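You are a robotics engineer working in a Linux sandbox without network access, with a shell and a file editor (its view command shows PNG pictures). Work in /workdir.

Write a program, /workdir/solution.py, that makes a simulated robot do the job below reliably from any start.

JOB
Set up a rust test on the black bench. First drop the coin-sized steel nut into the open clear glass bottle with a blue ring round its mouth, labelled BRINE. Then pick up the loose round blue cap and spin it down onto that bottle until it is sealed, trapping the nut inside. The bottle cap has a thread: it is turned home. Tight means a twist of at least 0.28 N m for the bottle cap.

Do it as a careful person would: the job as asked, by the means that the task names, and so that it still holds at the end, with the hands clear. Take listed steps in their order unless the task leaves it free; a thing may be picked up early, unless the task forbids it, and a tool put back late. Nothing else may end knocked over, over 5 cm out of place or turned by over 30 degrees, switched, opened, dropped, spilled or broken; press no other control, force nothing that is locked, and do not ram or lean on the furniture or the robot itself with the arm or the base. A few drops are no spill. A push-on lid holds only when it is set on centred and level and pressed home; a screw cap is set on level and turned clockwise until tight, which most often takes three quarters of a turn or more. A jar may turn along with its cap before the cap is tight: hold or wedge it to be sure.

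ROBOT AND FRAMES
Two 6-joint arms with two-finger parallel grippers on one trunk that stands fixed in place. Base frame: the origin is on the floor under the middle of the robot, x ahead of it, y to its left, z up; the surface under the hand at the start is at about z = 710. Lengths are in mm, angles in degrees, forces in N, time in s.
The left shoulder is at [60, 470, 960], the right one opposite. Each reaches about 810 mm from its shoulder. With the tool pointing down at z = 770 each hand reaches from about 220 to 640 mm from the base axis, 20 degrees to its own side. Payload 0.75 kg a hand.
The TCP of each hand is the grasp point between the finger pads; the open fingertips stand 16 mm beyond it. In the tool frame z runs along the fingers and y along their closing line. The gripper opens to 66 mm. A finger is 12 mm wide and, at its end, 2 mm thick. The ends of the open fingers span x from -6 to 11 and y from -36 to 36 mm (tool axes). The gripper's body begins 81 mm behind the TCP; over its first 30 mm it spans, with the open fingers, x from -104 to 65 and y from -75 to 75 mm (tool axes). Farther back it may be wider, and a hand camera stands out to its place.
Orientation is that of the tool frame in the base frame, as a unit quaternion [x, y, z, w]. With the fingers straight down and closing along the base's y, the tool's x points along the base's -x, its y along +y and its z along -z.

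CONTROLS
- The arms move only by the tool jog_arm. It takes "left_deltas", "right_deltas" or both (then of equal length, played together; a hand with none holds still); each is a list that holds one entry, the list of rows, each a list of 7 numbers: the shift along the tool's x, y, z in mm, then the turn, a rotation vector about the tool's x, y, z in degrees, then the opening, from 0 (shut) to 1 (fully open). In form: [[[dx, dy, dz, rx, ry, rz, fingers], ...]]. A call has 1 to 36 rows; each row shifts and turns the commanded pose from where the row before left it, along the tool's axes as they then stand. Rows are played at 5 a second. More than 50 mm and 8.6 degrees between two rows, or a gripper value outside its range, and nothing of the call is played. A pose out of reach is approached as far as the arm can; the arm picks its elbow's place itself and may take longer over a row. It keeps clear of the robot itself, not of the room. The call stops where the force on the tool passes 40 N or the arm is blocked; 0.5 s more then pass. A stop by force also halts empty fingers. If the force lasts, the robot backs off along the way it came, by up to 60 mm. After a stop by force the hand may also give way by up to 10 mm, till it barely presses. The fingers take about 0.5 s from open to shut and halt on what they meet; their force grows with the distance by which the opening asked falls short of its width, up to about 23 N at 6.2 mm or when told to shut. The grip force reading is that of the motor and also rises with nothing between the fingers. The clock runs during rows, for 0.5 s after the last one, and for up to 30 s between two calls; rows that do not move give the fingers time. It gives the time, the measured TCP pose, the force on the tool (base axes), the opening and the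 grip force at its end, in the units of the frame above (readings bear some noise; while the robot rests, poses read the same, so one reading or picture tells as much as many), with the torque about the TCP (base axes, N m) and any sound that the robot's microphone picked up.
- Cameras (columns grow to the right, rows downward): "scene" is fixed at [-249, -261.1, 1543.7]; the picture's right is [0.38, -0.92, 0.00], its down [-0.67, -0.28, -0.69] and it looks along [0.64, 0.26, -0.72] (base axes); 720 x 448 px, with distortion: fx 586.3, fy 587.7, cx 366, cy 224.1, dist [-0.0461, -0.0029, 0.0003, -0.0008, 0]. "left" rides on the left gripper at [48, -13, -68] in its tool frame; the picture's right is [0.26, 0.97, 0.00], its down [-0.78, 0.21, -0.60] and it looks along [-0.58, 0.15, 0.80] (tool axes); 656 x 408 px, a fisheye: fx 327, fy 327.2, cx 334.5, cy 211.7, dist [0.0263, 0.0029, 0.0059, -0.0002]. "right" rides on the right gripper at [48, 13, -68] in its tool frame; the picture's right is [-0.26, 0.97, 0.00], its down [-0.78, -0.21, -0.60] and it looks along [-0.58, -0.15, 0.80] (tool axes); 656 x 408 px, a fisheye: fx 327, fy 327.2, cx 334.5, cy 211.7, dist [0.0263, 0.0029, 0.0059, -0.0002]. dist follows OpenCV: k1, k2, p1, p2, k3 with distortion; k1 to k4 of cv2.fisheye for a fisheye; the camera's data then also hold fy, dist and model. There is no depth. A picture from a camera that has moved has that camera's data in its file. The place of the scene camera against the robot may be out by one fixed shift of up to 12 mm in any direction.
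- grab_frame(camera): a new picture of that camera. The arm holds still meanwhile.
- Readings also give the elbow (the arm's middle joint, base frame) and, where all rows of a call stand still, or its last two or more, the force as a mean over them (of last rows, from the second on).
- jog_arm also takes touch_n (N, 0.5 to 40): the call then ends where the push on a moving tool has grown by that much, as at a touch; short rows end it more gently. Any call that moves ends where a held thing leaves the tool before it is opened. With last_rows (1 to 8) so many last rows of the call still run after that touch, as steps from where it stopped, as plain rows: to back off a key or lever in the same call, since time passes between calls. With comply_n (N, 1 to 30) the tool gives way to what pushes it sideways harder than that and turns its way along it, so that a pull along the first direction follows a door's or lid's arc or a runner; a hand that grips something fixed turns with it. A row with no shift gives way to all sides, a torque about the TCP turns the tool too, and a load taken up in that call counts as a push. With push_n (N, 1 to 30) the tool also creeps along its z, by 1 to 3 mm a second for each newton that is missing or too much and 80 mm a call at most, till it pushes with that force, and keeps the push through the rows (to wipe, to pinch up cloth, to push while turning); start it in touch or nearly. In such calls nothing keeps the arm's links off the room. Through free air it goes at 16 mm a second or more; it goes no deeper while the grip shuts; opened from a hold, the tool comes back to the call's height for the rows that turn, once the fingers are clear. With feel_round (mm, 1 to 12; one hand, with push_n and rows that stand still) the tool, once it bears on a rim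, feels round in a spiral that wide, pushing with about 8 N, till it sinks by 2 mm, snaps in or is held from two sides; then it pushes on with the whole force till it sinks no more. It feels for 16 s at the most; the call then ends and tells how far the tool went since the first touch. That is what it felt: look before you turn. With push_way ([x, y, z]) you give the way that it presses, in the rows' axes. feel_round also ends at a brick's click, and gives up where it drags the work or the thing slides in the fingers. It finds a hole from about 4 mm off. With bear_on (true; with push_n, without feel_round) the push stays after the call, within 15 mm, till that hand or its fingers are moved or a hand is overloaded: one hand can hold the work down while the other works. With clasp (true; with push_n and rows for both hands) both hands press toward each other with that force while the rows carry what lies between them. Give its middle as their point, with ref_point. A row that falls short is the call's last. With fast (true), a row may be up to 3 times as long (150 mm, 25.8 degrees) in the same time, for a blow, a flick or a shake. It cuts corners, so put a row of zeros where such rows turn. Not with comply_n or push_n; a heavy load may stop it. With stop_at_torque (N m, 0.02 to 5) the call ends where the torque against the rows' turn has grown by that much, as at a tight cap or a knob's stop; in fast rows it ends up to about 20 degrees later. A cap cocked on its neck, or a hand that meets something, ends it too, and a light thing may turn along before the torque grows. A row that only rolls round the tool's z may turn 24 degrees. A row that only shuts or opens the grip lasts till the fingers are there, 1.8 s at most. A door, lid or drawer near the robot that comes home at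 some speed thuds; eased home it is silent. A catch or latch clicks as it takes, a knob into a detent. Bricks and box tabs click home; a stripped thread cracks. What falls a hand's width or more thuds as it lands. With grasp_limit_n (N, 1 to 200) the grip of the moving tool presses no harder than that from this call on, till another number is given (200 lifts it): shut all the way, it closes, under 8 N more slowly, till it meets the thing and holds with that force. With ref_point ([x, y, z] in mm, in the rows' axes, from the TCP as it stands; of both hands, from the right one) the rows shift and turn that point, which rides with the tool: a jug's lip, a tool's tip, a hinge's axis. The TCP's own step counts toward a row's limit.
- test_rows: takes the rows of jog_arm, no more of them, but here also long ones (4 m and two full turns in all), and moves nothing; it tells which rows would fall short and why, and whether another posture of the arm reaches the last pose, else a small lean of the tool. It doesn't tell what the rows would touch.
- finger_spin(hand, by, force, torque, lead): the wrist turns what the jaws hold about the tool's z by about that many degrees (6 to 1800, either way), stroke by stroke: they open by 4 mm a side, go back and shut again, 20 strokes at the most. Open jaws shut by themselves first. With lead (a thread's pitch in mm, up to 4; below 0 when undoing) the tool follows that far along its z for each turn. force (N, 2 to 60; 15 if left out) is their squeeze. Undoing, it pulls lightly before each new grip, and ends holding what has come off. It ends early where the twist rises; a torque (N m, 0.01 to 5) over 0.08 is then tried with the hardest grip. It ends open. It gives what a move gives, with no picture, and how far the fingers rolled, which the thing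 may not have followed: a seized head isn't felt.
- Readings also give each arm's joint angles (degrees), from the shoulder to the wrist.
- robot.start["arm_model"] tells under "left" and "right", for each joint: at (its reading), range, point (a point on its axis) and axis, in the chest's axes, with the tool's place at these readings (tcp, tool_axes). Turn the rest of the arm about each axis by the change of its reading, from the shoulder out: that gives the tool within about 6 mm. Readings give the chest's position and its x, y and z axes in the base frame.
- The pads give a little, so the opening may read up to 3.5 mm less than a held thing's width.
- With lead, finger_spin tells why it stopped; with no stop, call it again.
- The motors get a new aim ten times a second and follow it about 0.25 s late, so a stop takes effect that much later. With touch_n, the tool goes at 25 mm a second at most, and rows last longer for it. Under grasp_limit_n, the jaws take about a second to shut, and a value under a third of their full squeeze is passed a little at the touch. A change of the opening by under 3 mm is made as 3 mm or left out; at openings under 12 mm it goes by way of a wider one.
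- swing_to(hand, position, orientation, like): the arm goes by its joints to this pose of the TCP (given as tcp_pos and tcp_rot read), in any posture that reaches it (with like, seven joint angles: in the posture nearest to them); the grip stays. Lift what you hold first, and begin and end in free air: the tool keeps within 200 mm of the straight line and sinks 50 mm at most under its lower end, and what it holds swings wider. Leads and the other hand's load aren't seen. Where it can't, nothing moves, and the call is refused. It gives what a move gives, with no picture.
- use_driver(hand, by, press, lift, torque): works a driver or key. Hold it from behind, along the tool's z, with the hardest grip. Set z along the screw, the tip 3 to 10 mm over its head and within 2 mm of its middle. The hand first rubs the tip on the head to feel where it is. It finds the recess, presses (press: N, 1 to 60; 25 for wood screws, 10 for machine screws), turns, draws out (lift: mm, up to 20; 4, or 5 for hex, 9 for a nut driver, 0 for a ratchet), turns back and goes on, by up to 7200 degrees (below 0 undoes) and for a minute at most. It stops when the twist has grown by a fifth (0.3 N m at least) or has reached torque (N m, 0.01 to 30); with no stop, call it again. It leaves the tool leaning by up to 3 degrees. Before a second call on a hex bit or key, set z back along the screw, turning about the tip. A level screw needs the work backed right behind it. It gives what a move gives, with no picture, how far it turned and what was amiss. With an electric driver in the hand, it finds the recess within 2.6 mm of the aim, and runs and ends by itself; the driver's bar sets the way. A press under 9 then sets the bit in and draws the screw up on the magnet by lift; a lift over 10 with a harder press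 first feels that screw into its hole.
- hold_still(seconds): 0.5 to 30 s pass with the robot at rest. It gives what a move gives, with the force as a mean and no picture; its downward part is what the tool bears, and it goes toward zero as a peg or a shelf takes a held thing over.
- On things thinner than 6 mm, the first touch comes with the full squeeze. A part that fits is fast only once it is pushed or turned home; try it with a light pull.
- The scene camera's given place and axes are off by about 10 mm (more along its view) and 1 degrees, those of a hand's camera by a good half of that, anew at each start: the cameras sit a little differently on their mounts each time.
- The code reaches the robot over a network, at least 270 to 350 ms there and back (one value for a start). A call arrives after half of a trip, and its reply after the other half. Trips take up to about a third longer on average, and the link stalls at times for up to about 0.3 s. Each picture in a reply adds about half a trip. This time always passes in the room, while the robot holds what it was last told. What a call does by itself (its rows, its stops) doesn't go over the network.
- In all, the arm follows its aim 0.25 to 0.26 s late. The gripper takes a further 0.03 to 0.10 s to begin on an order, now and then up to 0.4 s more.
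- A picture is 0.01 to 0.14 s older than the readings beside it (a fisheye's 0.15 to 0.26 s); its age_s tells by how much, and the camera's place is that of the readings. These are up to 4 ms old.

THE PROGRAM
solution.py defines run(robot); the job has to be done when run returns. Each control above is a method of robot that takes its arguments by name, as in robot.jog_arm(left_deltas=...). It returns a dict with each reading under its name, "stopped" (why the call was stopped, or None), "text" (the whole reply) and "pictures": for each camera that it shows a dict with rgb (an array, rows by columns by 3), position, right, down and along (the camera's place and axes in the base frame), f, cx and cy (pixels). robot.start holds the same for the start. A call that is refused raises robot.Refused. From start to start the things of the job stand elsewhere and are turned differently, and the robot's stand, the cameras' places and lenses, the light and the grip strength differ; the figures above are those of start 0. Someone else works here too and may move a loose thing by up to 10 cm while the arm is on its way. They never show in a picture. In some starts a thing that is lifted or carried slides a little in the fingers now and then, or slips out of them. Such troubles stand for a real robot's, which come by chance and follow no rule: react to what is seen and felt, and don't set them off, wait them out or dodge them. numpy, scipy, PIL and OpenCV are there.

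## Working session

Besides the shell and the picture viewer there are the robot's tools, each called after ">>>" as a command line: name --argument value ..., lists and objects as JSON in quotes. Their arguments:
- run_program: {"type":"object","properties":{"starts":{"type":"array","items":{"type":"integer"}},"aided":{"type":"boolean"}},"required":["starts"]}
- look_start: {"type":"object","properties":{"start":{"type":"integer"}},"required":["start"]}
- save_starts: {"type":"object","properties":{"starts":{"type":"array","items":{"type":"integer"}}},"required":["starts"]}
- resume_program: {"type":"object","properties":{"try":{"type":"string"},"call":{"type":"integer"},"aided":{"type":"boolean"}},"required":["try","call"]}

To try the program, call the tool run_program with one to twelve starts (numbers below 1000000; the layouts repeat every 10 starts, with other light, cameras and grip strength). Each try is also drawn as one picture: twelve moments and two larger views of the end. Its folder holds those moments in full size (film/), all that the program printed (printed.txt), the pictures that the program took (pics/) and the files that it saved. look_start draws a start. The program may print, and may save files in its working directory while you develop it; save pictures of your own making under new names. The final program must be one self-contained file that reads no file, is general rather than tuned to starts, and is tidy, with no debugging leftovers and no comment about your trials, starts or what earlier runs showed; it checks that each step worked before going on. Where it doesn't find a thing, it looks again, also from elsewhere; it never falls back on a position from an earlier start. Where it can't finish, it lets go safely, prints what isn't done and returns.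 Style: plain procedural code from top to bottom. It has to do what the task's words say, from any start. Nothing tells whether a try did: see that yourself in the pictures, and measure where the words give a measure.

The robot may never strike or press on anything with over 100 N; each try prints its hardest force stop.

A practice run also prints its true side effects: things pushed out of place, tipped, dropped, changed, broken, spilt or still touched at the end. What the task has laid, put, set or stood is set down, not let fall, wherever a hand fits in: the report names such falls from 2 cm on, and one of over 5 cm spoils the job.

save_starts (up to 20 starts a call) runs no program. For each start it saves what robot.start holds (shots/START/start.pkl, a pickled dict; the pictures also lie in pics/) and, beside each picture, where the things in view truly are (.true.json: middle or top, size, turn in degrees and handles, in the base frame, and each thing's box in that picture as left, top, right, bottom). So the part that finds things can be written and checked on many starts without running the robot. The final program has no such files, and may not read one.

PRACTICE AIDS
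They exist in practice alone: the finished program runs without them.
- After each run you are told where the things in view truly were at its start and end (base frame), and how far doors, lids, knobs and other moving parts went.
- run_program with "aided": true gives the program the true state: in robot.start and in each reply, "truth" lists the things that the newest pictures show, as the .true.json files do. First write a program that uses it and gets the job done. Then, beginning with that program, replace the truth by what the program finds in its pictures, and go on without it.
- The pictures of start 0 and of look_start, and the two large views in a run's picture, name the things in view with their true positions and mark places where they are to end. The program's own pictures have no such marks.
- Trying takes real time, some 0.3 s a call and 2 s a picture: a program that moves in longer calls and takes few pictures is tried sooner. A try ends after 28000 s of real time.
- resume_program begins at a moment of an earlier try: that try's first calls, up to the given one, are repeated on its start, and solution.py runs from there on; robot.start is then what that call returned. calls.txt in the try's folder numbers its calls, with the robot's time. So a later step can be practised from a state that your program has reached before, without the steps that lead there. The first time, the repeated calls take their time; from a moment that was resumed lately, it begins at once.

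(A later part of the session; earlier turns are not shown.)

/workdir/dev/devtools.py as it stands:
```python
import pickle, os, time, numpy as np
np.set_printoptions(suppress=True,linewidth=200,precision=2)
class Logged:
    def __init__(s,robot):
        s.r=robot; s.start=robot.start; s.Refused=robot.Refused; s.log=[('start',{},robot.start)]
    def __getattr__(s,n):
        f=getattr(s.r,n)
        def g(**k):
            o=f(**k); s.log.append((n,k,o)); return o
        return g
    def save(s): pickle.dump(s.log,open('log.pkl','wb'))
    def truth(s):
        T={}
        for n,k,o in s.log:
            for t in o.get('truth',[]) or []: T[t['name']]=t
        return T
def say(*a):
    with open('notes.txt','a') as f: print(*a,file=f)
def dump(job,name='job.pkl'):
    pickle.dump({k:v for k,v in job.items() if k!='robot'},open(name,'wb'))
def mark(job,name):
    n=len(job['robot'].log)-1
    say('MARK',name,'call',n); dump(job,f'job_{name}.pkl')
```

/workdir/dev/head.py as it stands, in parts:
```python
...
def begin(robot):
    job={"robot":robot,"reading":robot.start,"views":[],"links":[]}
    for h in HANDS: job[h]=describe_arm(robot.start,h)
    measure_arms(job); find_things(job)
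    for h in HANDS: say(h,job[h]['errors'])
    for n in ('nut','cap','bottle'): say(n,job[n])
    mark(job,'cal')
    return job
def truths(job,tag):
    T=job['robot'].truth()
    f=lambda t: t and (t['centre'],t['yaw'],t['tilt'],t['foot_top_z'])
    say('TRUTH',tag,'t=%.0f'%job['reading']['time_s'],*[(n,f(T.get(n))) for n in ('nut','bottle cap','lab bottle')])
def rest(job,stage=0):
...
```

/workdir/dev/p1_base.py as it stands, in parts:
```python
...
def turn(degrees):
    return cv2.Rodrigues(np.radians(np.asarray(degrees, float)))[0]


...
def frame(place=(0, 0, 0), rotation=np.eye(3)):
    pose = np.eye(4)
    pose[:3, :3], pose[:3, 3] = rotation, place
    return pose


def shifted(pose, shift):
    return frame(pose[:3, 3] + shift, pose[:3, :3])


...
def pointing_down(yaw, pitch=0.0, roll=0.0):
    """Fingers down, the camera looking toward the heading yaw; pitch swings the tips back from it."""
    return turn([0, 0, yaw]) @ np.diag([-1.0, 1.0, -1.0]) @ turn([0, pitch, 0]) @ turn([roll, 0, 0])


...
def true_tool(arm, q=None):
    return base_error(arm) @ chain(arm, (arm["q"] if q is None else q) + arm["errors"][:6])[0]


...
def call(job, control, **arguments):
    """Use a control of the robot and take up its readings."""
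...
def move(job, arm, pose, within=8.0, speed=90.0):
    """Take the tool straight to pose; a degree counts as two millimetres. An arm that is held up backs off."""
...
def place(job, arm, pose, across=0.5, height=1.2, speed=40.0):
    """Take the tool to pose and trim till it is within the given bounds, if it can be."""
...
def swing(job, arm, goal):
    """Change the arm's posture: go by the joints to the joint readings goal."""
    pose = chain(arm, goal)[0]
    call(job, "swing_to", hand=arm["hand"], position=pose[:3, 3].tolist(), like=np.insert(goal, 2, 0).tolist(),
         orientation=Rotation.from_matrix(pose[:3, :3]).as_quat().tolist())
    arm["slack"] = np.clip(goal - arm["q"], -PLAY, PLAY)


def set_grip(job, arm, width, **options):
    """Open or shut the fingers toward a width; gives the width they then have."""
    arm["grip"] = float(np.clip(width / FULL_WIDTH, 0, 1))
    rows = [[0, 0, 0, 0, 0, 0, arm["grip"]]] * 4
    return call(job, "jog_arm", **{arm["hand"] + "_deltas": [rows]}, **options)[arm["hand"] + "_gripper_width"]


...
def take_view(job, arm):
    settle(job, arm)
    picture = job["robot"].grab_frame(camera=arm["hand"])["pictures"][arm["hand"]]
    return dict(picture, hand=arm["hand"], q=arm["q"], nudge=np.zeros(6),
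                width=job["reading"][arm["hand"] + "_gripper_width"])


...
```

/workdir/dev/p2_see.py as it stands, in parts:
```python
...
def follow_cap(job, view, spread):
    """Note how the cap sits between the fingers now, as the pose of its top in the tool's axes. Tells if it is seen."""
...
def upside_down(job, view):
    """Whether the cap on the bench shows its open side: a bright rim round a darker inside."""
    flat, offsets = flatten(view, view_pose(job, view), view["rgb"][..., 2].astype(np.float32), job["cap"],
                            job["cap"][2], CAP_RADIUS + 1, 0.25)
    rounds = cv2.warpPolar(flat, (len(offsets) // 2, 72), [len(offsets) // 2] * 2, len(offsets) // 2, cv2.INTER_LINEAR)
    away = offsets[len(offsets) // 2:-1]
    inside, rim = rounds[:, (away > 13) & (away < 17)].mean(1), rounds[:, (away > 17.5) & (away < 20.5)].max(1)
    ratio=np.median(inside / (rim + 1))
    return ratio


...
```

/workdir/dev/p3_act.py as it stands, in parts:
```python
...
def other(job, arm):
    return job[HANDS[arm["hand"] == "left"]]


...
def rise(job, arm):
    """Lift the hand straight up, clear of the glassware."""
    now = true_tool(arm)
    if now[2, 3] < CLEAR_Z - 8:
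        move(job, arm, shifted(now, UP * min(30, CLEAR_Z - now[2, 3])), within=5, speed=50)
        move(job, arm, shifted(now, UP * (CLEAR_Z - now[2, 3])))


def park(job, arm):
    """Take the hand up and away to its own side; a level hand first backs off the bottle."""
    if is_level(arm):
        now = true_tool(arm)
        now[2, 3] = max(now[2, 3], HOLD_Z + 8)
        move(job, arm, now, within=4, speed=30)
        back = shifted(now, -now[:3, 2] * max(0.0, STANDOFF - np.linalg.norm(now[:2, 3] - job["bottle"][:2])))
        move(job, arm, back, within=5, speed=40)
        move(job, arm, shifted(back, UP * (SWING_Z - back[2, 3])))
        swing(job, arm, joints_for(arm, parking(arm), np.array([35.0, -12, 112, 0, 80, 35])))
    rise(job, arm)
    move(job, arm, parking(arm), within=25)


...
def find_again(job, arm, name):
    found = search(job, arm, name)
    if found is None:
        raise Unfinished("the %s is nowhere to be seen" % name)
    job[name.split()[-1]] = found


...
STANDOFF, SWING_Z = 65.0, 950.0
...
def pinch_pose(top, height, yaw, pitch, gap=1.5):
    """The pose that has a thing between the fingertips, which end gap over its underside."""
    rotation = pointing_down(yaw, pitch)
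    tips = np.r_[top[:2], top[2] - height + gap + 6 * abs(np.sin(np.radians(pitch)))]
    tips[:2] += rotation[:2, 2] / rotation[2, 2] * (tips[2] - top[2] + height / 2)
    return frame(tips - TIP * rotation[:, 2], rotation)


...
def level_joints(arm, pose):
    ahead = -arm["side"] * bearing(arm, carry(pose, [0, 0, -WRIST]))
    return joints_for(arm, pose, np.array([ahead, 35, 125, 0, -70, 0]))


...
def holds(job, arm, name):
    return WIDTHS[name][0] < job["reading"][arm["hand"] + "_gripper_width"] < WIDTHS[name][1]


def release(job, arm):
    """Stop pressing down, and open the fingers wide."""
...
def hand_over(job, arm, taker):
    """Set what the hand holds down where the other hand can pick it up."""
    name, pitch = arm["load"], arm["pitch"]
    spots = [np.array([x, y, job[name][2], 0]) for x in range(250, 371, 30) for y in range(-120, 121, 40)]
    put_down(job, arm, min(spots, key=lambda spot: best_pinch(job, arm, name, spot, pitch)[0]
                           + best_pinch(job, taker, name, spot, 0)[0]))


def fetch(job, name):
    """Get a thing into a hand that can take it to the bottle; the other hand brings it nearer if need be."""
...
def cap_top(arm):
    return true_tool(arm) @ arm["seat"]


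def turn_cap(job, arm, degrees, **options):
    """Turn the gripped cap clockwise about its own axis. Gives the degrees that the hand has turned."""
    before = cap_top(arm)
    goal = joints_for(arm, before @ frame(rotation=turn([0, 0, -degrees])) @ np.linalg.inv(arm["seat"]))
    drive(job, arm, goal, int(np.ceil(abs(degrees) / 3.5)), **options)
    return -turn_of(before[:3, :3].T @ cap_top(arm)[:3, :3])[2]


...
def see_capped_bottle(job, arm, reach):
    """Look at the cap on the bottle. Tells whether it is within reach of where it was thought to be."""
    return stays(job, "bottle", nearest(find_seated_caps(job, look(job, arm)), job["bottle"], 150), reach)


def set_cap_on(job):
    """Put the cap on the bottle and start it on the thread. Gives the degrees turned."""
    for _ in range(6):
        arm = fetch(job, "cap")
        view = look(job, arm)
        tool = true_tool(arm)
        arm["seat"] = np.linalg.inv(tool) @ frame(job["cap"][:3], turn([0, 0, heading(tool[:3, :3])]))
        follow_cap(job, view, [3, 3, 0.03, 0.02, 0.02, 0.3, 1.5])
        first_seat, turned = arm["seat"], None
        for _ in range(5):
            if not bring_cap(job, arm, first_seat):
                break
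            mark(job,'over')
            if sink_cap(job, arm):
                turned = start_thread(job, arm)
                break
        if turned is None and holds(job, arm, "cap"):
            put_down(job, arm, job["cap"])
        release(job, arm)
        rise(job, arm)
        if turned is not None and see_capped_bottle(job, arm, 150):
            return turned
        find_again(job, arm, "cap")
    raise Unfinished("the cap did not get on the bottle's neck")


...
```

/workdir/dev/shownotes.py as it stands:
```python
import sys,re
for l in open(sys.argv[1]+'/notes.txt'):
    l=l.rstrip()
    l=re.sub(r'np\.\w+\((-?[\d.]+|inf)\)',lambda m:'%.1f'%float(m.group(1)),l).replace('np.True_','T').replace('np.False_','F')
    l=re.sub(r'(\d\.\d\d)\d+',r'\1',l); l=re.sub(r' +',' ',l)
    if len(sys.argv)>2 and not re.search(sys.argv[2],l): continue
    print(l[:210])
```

```bash
cd /workdir; python3 - <<'E'
s=open('dev/p2_see.py').read()
def rep(a,b):
    global s
    assert s.count(a)==1,(a,s.count(a))
    s=s.replace(a,b)
rep('''    ratio=np.median(inside / (rim + 1))
    return ratio
''','''    say('  inside',np.median(inside / (rim + 1)))
    return np.median(inside / (rim + 1)) < 0.85
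''')
open('dev/p2_see.py','w').write(s)

s=open('dev/p3_act.py').read()
rep('''        move(job, arm, shifted(back, UP * (SWING_Z - back[2, 3])))
''','''        move(job, arm, shifted(back, UP * max(0.0, SWING_Z - back[2, 3])))
''')
rep('''def turn_cap(job, arm, degrees, **options):
''','''def backed(pose, distance):
    return shifted(pose, -distance * pose[:3, 2])


def meeting_poses(giver):
    """Poses of two level hands that face each other high over the bench, the upside-down cap between them."""
    taking = frame([330, 0, 1000], pointing_down(90 * giver["side"], -90))
    seat = np.linalg.inv(pinch_pose(np.zeros(3), CAP_HEIGHT, 0, 0))
    givings = [taking @ seat @ frame([0, 0, -CAP_HEIGHT], turn([0, 0, roll]) @ turn([180, 0, 0]))
               @ np.linalg.inv(giver["seat"]) for roll in (90, -90)]
    return min(givings, key=lambda pose: np.abs(level_joints(giver, pose)[3:] - [0, -70, 0]).max()), taking, seat


def turn_cap_over(job, giver):
    """Pass the upside-down cap to the other hand, which takes it by its closed side and sets it down."""
    taker = other(job, giver)
    giving, taking, seat = meeting_poses(giver)
    park(job, taker)
    park(job, giver)
    set_grip(job, taker, FULL_WIDTH)
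    for arm, pose in ((giver, giving), (taker, taking)):
        swing(job, arm, level_joints(arm, backed(pose, 80)))
    place(job, giver, giving, 1.5, 1.5, 60)
    for back in (40, 22):
        place(job, taker, backed(taking, back), 1.0, 1.0)
        view = take_view(job, taker)
        taker["seat"] = np.linalg.inv(true_tool(taker)) @ taking @ seat
        seen = holds(job, giver, "cap") and follow_cap(job, view, [5, 5, 5, 1, 1, 0.01, 0.01])
        say('  meet',seen,taking[:3,3],(cap_top(taker) @ np.linalg.inv(seat))[:3,3])
        if seen:
            taking = shifted(taking, cap_top(taker)[:3, 3] - (taking @ seat)[:3, 3])
    place(job, taker, taking, 0.7, 0.7, 20)
    set_grip(job, taker, 0)
    say('  taken',job['reading'][taker['hand']+'_gripper_width'])
    keeper, idle = (taker, giver) if holds(job, taker, "cap") else (giver, taker)
    release(job, idle)
    taker["load"], taker["pitch"] = ("cap" if keeper is taker else None), 0
    for arm in (idle, keeper):
        move(job, arm, backed(true_tool(arm), 80), speed=50)
    park(job, idle)
    park(job, keeper)
    if holds(job, keeper, "cap"):
        hand_over(job, keeper, idle)
    else:
        release(job, keeper)


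def turn_cap(job, arm, degrees, **options):
''')
rep('''        first_seat, turned = arm["seat"], None
''','''        if upside_down(job, view):
            turn_cap_over(job, arm)
            continue
        first_seat, turned = arm["seat"], None
''')
rep('''        if turned is not None and see_capped_bottle(job, arm, 150):
            return turned
''','''        if see_capped_bottle(job, arm, 150):
            return turned or 0.0
''')
rep('''    spots = [np.array([x, y, job[name][2], 0]) for x in range(250, 371, 30) for y in range(-120, 121, 40)]
''','''    spots = [np.array([x, y, job[name][2], 0]) for x in range(250, 371, 30) for y in range(-160, 161, 40)
             if name == "cap" or np.linalg.norm(job["cap"][:2] - [x, y]) > 70]
''')
open('dev/p3_act.py','w').write(s)
E
cat > dev/t22.py <<'E'
exec(open('/workdir/dev/head.py').read())
job=pickle.load(open('runs/026_start4/job_end.pkl','rb'))
for h in HANDS:
    g=job[h]; t=other(job,g)
    for pitch in (0,-14,-32,24):
        g['seat']=np.linalg.inv(pinch_pose(np.zeros(3),16,0,pitch))
        gi,ta,seat=meeting_poses(g)
        print(h,pitch,gi[:3,3],gi[:3,2],gi[:3,0],level_joints(g,gi).round(),level_joints(g,backed(gi,80)).round(),'|',level_joints(t,ta).round(),level_joints(t,backed(ta,80)).round())
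E
python3 dev/t22.py
```

```text
left 0 [ 330.   19. 1000.] [-0. -1. -0.] [ 1. -0. -0.] [ 42.  21. 116. -52. -64. -57.] [ 32.  14. 128. -59. -72. -57.] | [ 43.  22. 112. -52. -56.  34.] [ 33.  16. 124. -59. -64.  33.]
left -14 [ 332.61   19.98 1000.  ] [-0.24 -0.97 -0.  ] [ 0.97 -0.24 -0.  ] [ 38.  26. 106. -69. -73. -46.] [ 27.  23. 113. -76. -82. -47.] | [ 43.  22. 112. -52. -56.  34.] [ 33.  16. 124. -59. -64.  33.]
left -32 [ 336.4    19.75 1000.  ] [-0.53 -0.85 -0.  ] [ 0.85 -0.53 -0.  ] [ 36.  36.  89. -83. -88. -35.] [ 26.  36.  88. -89. -96. -35.] | [ 43.  22. 112. -52. -56.  34.] [ 33.  16. 124. -59. -64.  33.]
left 24 [ 325.3    20.06 1000.  ] [ 0.41 -0.91 -0.  ] [ 0.91  0.41 -0.  ] [ 55.  15. 127.  -9. -53. -82.] [ 52.   5. 143. -12. -60. -82.] | [ 43.  22. 112. -52. -56.  34.] [ 33.  16. 124. -59. -64.  33.]
right 0 [ 330.  -19. 1000.] [-0.  1.  0.] [ 1.  0. -0.] [ 41.  21. 116. -53. -58. -57.] [ 30.  14. 127. -61. -66. -58.] | [ 45.  22. 113. -50. -62.  34.] [ 35.  16. 125. -57. -70.  33.]
right -14 [ 332.61  -19.98 1000.  ] [-0.24  0.97  0.  ] [ 0.97  0.24 -0.  ] [ 36.  26. 105. -70. -68. -46.] [ 25.  23. 112. -77. -76. -47.] | [ 45.  22. 113. -50. -62.  34.] [ 35.  16. 125. -57. -70.  33.]
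right -32 [ 336.4   -19.75 1000.  ] [-0.53  0.85  0.  ] [0.85 0.53 0.  ] [ 34.  36.  88. -85. -82. -36.] [ 24.  36.  87. -90. -90. -36.] | [ 45.  22. 113. -50. -62.  34.] [ 35.  16. 125. -57. -70.  33.]
right 24 [ 325.3   -20.06 1000.  ] [0.41 0.91 0.  ] [ 0.91 -0.41 -0.  ] [ 53.  14. 126. -11. -47. -83.] [ 49.   4. 143. -15. -54. -82.] | [ 45.  22. 113. -50. -62.  34.] [ 35.  16. 125. -57. -70.  33.]
```

```bash
cd /workdir; cat > solution.py <<'E'
exec(open('/workdir/dev/head.py').read())
def run(robot):
    robot=Logged(robot)
    try:
        job=begin(robot)
        spot=np.r_[job['cap'][:2]+[10,-20],897]
        for i in range(5):
            arm = fetch(job, "cap")
            rise(job,arm)
            move(job,arm,frame(spot,true_tool(arm)[:3,:3]))
            rows=[[1,2,0,0,2,0,0],[1,2,0,0,3,0,0],[1,2,0,0,3,0,0.6],[1,2,0,0,3,0,0.66],[1,2,0,0,3,0,0.7],[0,0,0,0,0,0,1]]
            call(job,'jog_arm',**{arm['hand']+'_deltas':[rows]})
            release(job,arm)
            find_again(job,arm,'cap'); truths(job,'dropped'); say(job['cap'])
            if robot.truth()['bottle cap']['tilt']>20: break
        mark(job,'dropped')
        rest(job,1)
    except Unfinished as e: say('FAIL',e); truths(job,'fail')
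    finally: dump(job,'job_end.pkl'); robot.save()
E
```

```text
(no output)
```

>>> run_program --starts '[4,0]' --aided true

```text
start 4: the program ran to its end; ended at 415 s after 181 calls; force stops 0; side effects: reagent/cap was dropped, not set down; picture: runs/027_start4/film.png
truly, at the start (base frame, mm): nut middle [427.0, -74.0, 714.0], turned -165.0 degrees; lab bottle middle [291.0, -2.0, 780.0], turned 120.0 degrees; bottle cap middle [300.0, 120.0, 718.0], turned -90.0 degrees; marker pen middle [471.0, 147.0, 719.0], turned -176.0 degrees; marker cap middle [476.0, 96.0, 718.0], turned -176.0 degrees; stirrer plate heat dial middle [573.0, 145.0, 760.0], turned to 270.0 degrees (shut 270.0, open 0.0); stirrer plate stir dial middle [573.0, 55.0, 760.0], turned to 0.0 degrees (shut 0.0, open 180.0); conical flask middle [530.0, -70.0, 782.0], turned -90.0 degrees; small lab beaker middle [561.0, 271.0, 748.0], turned -120.0 degrees; medium lab beaker middle [510.0, 360.0, 757.0], turned -80.0 degrees
truly, at the end (base frame, mm): nut middle [427.0, -74.0, 714.0], turned -165.0 degrees; lab bottle middle [291.0, -2.0, 780.0], turned 120.0 degrees; medium lab beaker middle [510.0, 360.0, 757.0], turned -80.0 degrees; bottle cap middle [322.0, 95.0, 718.0], turned 114.0 degrees; pad of report forms middle [490.0, -340.0, 714.0], turned -85.0 degrees; marker pen middle [471.0, 147.0, 719.0], turned -176.0 degrees; small lab beaker middle [561.0, 271.0, 748.0], turned -120.0 degrees; petri dish middle [500.0, -190.0, 717.0], turned -90.0 degrees; first strip end middle [470.0, 454.0, 711.0], turned to 0.0 degrees (shut 0.0, open 90.0); marker cap middle [476.0, 96.0, 718.0], turned -176.0 degrees; blue bottle cap middle [660.0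, 400.0, 878.0], turned -90.0 degrees; second strip end middle [501.0, 469.0, 711.0], turned to 0.0 degrees (shut 0.0, open 90.0); stirrer plate heat dial middle [573.0, 145.0, 760.0], turned to 270.0 degrees (shut 270.0, open 0.0); aluminium strip middle [470.0, 504.0, 711.0], turned -90.0 degrees; conical flask middle [530.0, -70.0, 782.0], turned -90.0 degrees; third strip end middle [538.0, 457.0, 711.0], turned to 0.0 degrees (shut 0.0, open 90.0)
truly, parts that move: stirrer plate heat dial turns from 270 (shut) to 0 (open) degrees: 270 at the start, 270 to 270 on the way, 270 at the end; stirrer plate stir dial turns from 0 (shut) to 180 (open) degrees: 0 at the start, 0 to 0 on the way, 0 at the end; first strip end turns from 0 (shut) to 90 (open) degrees: 0 at the start, 0 to 0 on the way, 0 at the end; second strip end turns from 0 (shut) to 90 (open) degrees: 0 at the start, 0 to 0 on the way, 0 at the end; third strip end turns from 0 (shut) to 90 (open) degrees: 0 at the start, 0 to 0 on the way, 0 at the end; lab balance tare button slides from 0 (shut) to 2 (open) mm: -0 at the start, -0 to -0 on the way, -0 at the end; lab balance side door slides from 0 (shut) to 108 (open) mm: 0 at the start, 0 to 0 on the way, 0 at the end
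FAIL Refused('it found no way there; nothing moved')

start 0: the program ran to its end; ended at 452 s after 199 calls; force stops 0; side effects: reagent/cap was dropped, not set down; picture: runs/027_start0/film.png
truly, at the start (base frame, mm): nut middle [319.0, -261.0, 714.0], turned -38.0 degrees; lab bottle middle [279.0, -83.0, 780.0], turned 129.0 degrees; bottle cap middle [300.0, 70.0, 718.0], turned -90.0 degrees; marker cap middle [476.0, 46.0, 718.0], turned -176.0 degrees; marker pen middle [471.0, 97.0, 719.0], turned -176.0 degrees; conical flask middle [530.0, -120.0, 782.0], turned -90.0 degrees; stirrer plate stir dial middle [573.0, 5.0, 760.0], turned to 0.0 degrees (shut 0.0, open 180.0); stirrer plate heat dial middle [573.0, 95.0, 760.0], turned to 270.0 degrees (shut 270.0, open 0.0); small lab beaker middle [561.0, 221.0, 748.0], turned -120.0 degrees
truly, at the end (base frame, mm): nut middle [319.0, -261.0, 714.0], turned -38.0 degrees; lab bottle middle [279.0, -83.0, 780.0], turned 129.0 degrees; medium lab beaker middle [510.0, 310.0, 757.0], turned -80.0 degrees; first strip end middle [470.0, 404.0, 711.0], turned to 0.0 degrees (shut 0.0, open 90.0); pad of report forms middle [490.0, -390.0, 714.0], turned -85.0 degrees; petri dish middle [500.0, -240.0, 717.0], turned -90.0 degrees; small lab beaker middle [561.0, 221.0, 748.0], turned -120.0 degrees; blue bottle cap middle [660.0, 350.0, 878.0], turned -90.0 degrees; aluminium strip middle [470.0, 454.0, 711.0], turned -90.0 degrees; second strip end middle [501.0, 419.0, 711.0], turned to 0.0 degrees (shut 0.0, open 90.0); marker pen middle [471.0, 97.0, 719.0], turned -176.0 degrees; conical flask middle [530.0, -120.0, 782.0], turned -90.0 degrees; third strip end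 middle [538.0, 407.0, 711.0], turned to 0.0 degrees (shut 0.0, open 90.0); aluminium strip middle [501.0, 469.0, 711.0], turned -90.0 degrees; bottle cap middle [324.0, 13.0, 718.0], turned 120.0 degrees; aluminium strip middle [538.0, 457.0, 711.0], turned -90.0 degrees
truly, parts that move: stirrer plate stir dial turns from 0 (shut) to 180 (open) degrees: 0 at the start, 0 to 0 on the way, 0 at the end; stirrer plate heat dial turns from 270 (shut) to 0 (open) degrees: 270 at the start, 270 to 270 on the way, 270 at the end; first strip end turns from 0 (shut) to 90 (open) degrees: 0 at the start, 0 to 0 on the way, 0 at the end; second strip end turns from 0 (shut) to 90 (open) degrees: 0 at the start, 0 to 0 on the way, 0 at the end; third strip end turns from 0 (shut) to 90 (open) degrees: 0 at the start, 0 to 0 on the way, 0 at the end; green buffer plunger slides from 0 (shut) to 19 (open) mm: -0 at the start, -0 to -0 on the way, -0 at the end; fourth strip end turns from 0 (shut) to 90 (open) degrees: 0 at the start, 0 to 0 on the way, 0 at the end; lab balance tare button slides from 0 (shut) to 2 (open) mm: -0 at the start, -0 to -0 on the way, -0 at the end
FAIL Refused('it found no way there; nothing moved')
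```

```bash
cd /workdir; for d in runs/027*; do python3 dev/shownotes.py $d 'plan|TRUTH|meet|taken|inside|FAIL|BLOCK|stroke|File|Error|MARK drop' | sed "s/('nut.*('bottle cap/(cap/" | cut -c1-140; done
```

```text
plan cap (18.3, 'right', 80.0, -14, T)
TRUTH dropped t=255 (cap', ([298.0, 37.0, 718.0], -92.0, 0, [710.0, 726.0])) ('lab bottle', ([279.0, -83.0, 780.0], 129.0, 0, [710.0, 850.0]
plan cap (20.4, 'left', -140.0, -14, T)
TRUTH dropped t=342 (cap', ([320.0, 19.0, 718.0], 115.0, 180, [710.0, 726.0])) ('lab bottle', ([279.0, -83.0, 780.0], 129.0, 0, [710.0, 850.
MARK dropped call 150
plan cap (17.8, 'left', -60.0, -14, T)
 inside 0.60
FAIL Refused('it found no way there; nothing moved') Traceback (most recent call last):
 File "<string>", line 26, in rest
 File "p3_act", line 532, in set_cap_on
 File "p3_act", line 420, in turn_cap_over
 File "p1_base", line 282, in swing
 File "p1_base", line 173, in call
 File "/workdir/dev/devtools.py", line 9, in g
TRUTH end t=451 (cap', ([324.0, 13.0, 718.0], 120.0, 180, [710.0, 726.0])) ('lab bottle', ([279.0, -83.0, 780.0], 129.0, 0, [710.0, 850.0]))
plan cap (9.0, 'left', 50.0, 0, T)
TRUTH dropped t=258 (cap', ([330.0, 54.0, 718.0], -90.0, 0, [710.0, 726.0])) ('lab bottle', ([291.0, -2.0, 780.0], 120.0, 0, [710.0, 850.0])
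plan cap (73.1, 'left', -70.0, -26, T)
TRUTH dropped t=323 (cap', ([322.0, 94.0, 718.0], 110.0, 180, [710.0, 726.0])) ('lab bottle', ([291.0, -2.0, 780.0], 120.0, 0, [710.0, 850.0
MARK dropped call 142
plan cap (25.5, 'left', -60.0, -14, T)
 inside 0.56
FAIL Refused('it found no way there; nothing moved') Traceback (most recent call last):
 File "<string>", line 26, in rest
 File "p3_act", line 532, in set_cap_on
 File "p3_act", line 420, in turn_cap_over
 File "p1_base", line 282, in swing
 File "p1_base", line 173, in call
 File "/workdir/dev/devtools.py", line 9, in g
TRUTH end t=415 (cap', ([322.0, 95.0, 718.0], 114.0, 180, [710.0, 726.0])) ('lab bottle', ([291.0, -2.0, 780.0], 120.0, 0, [710.0, 850.0]))
```

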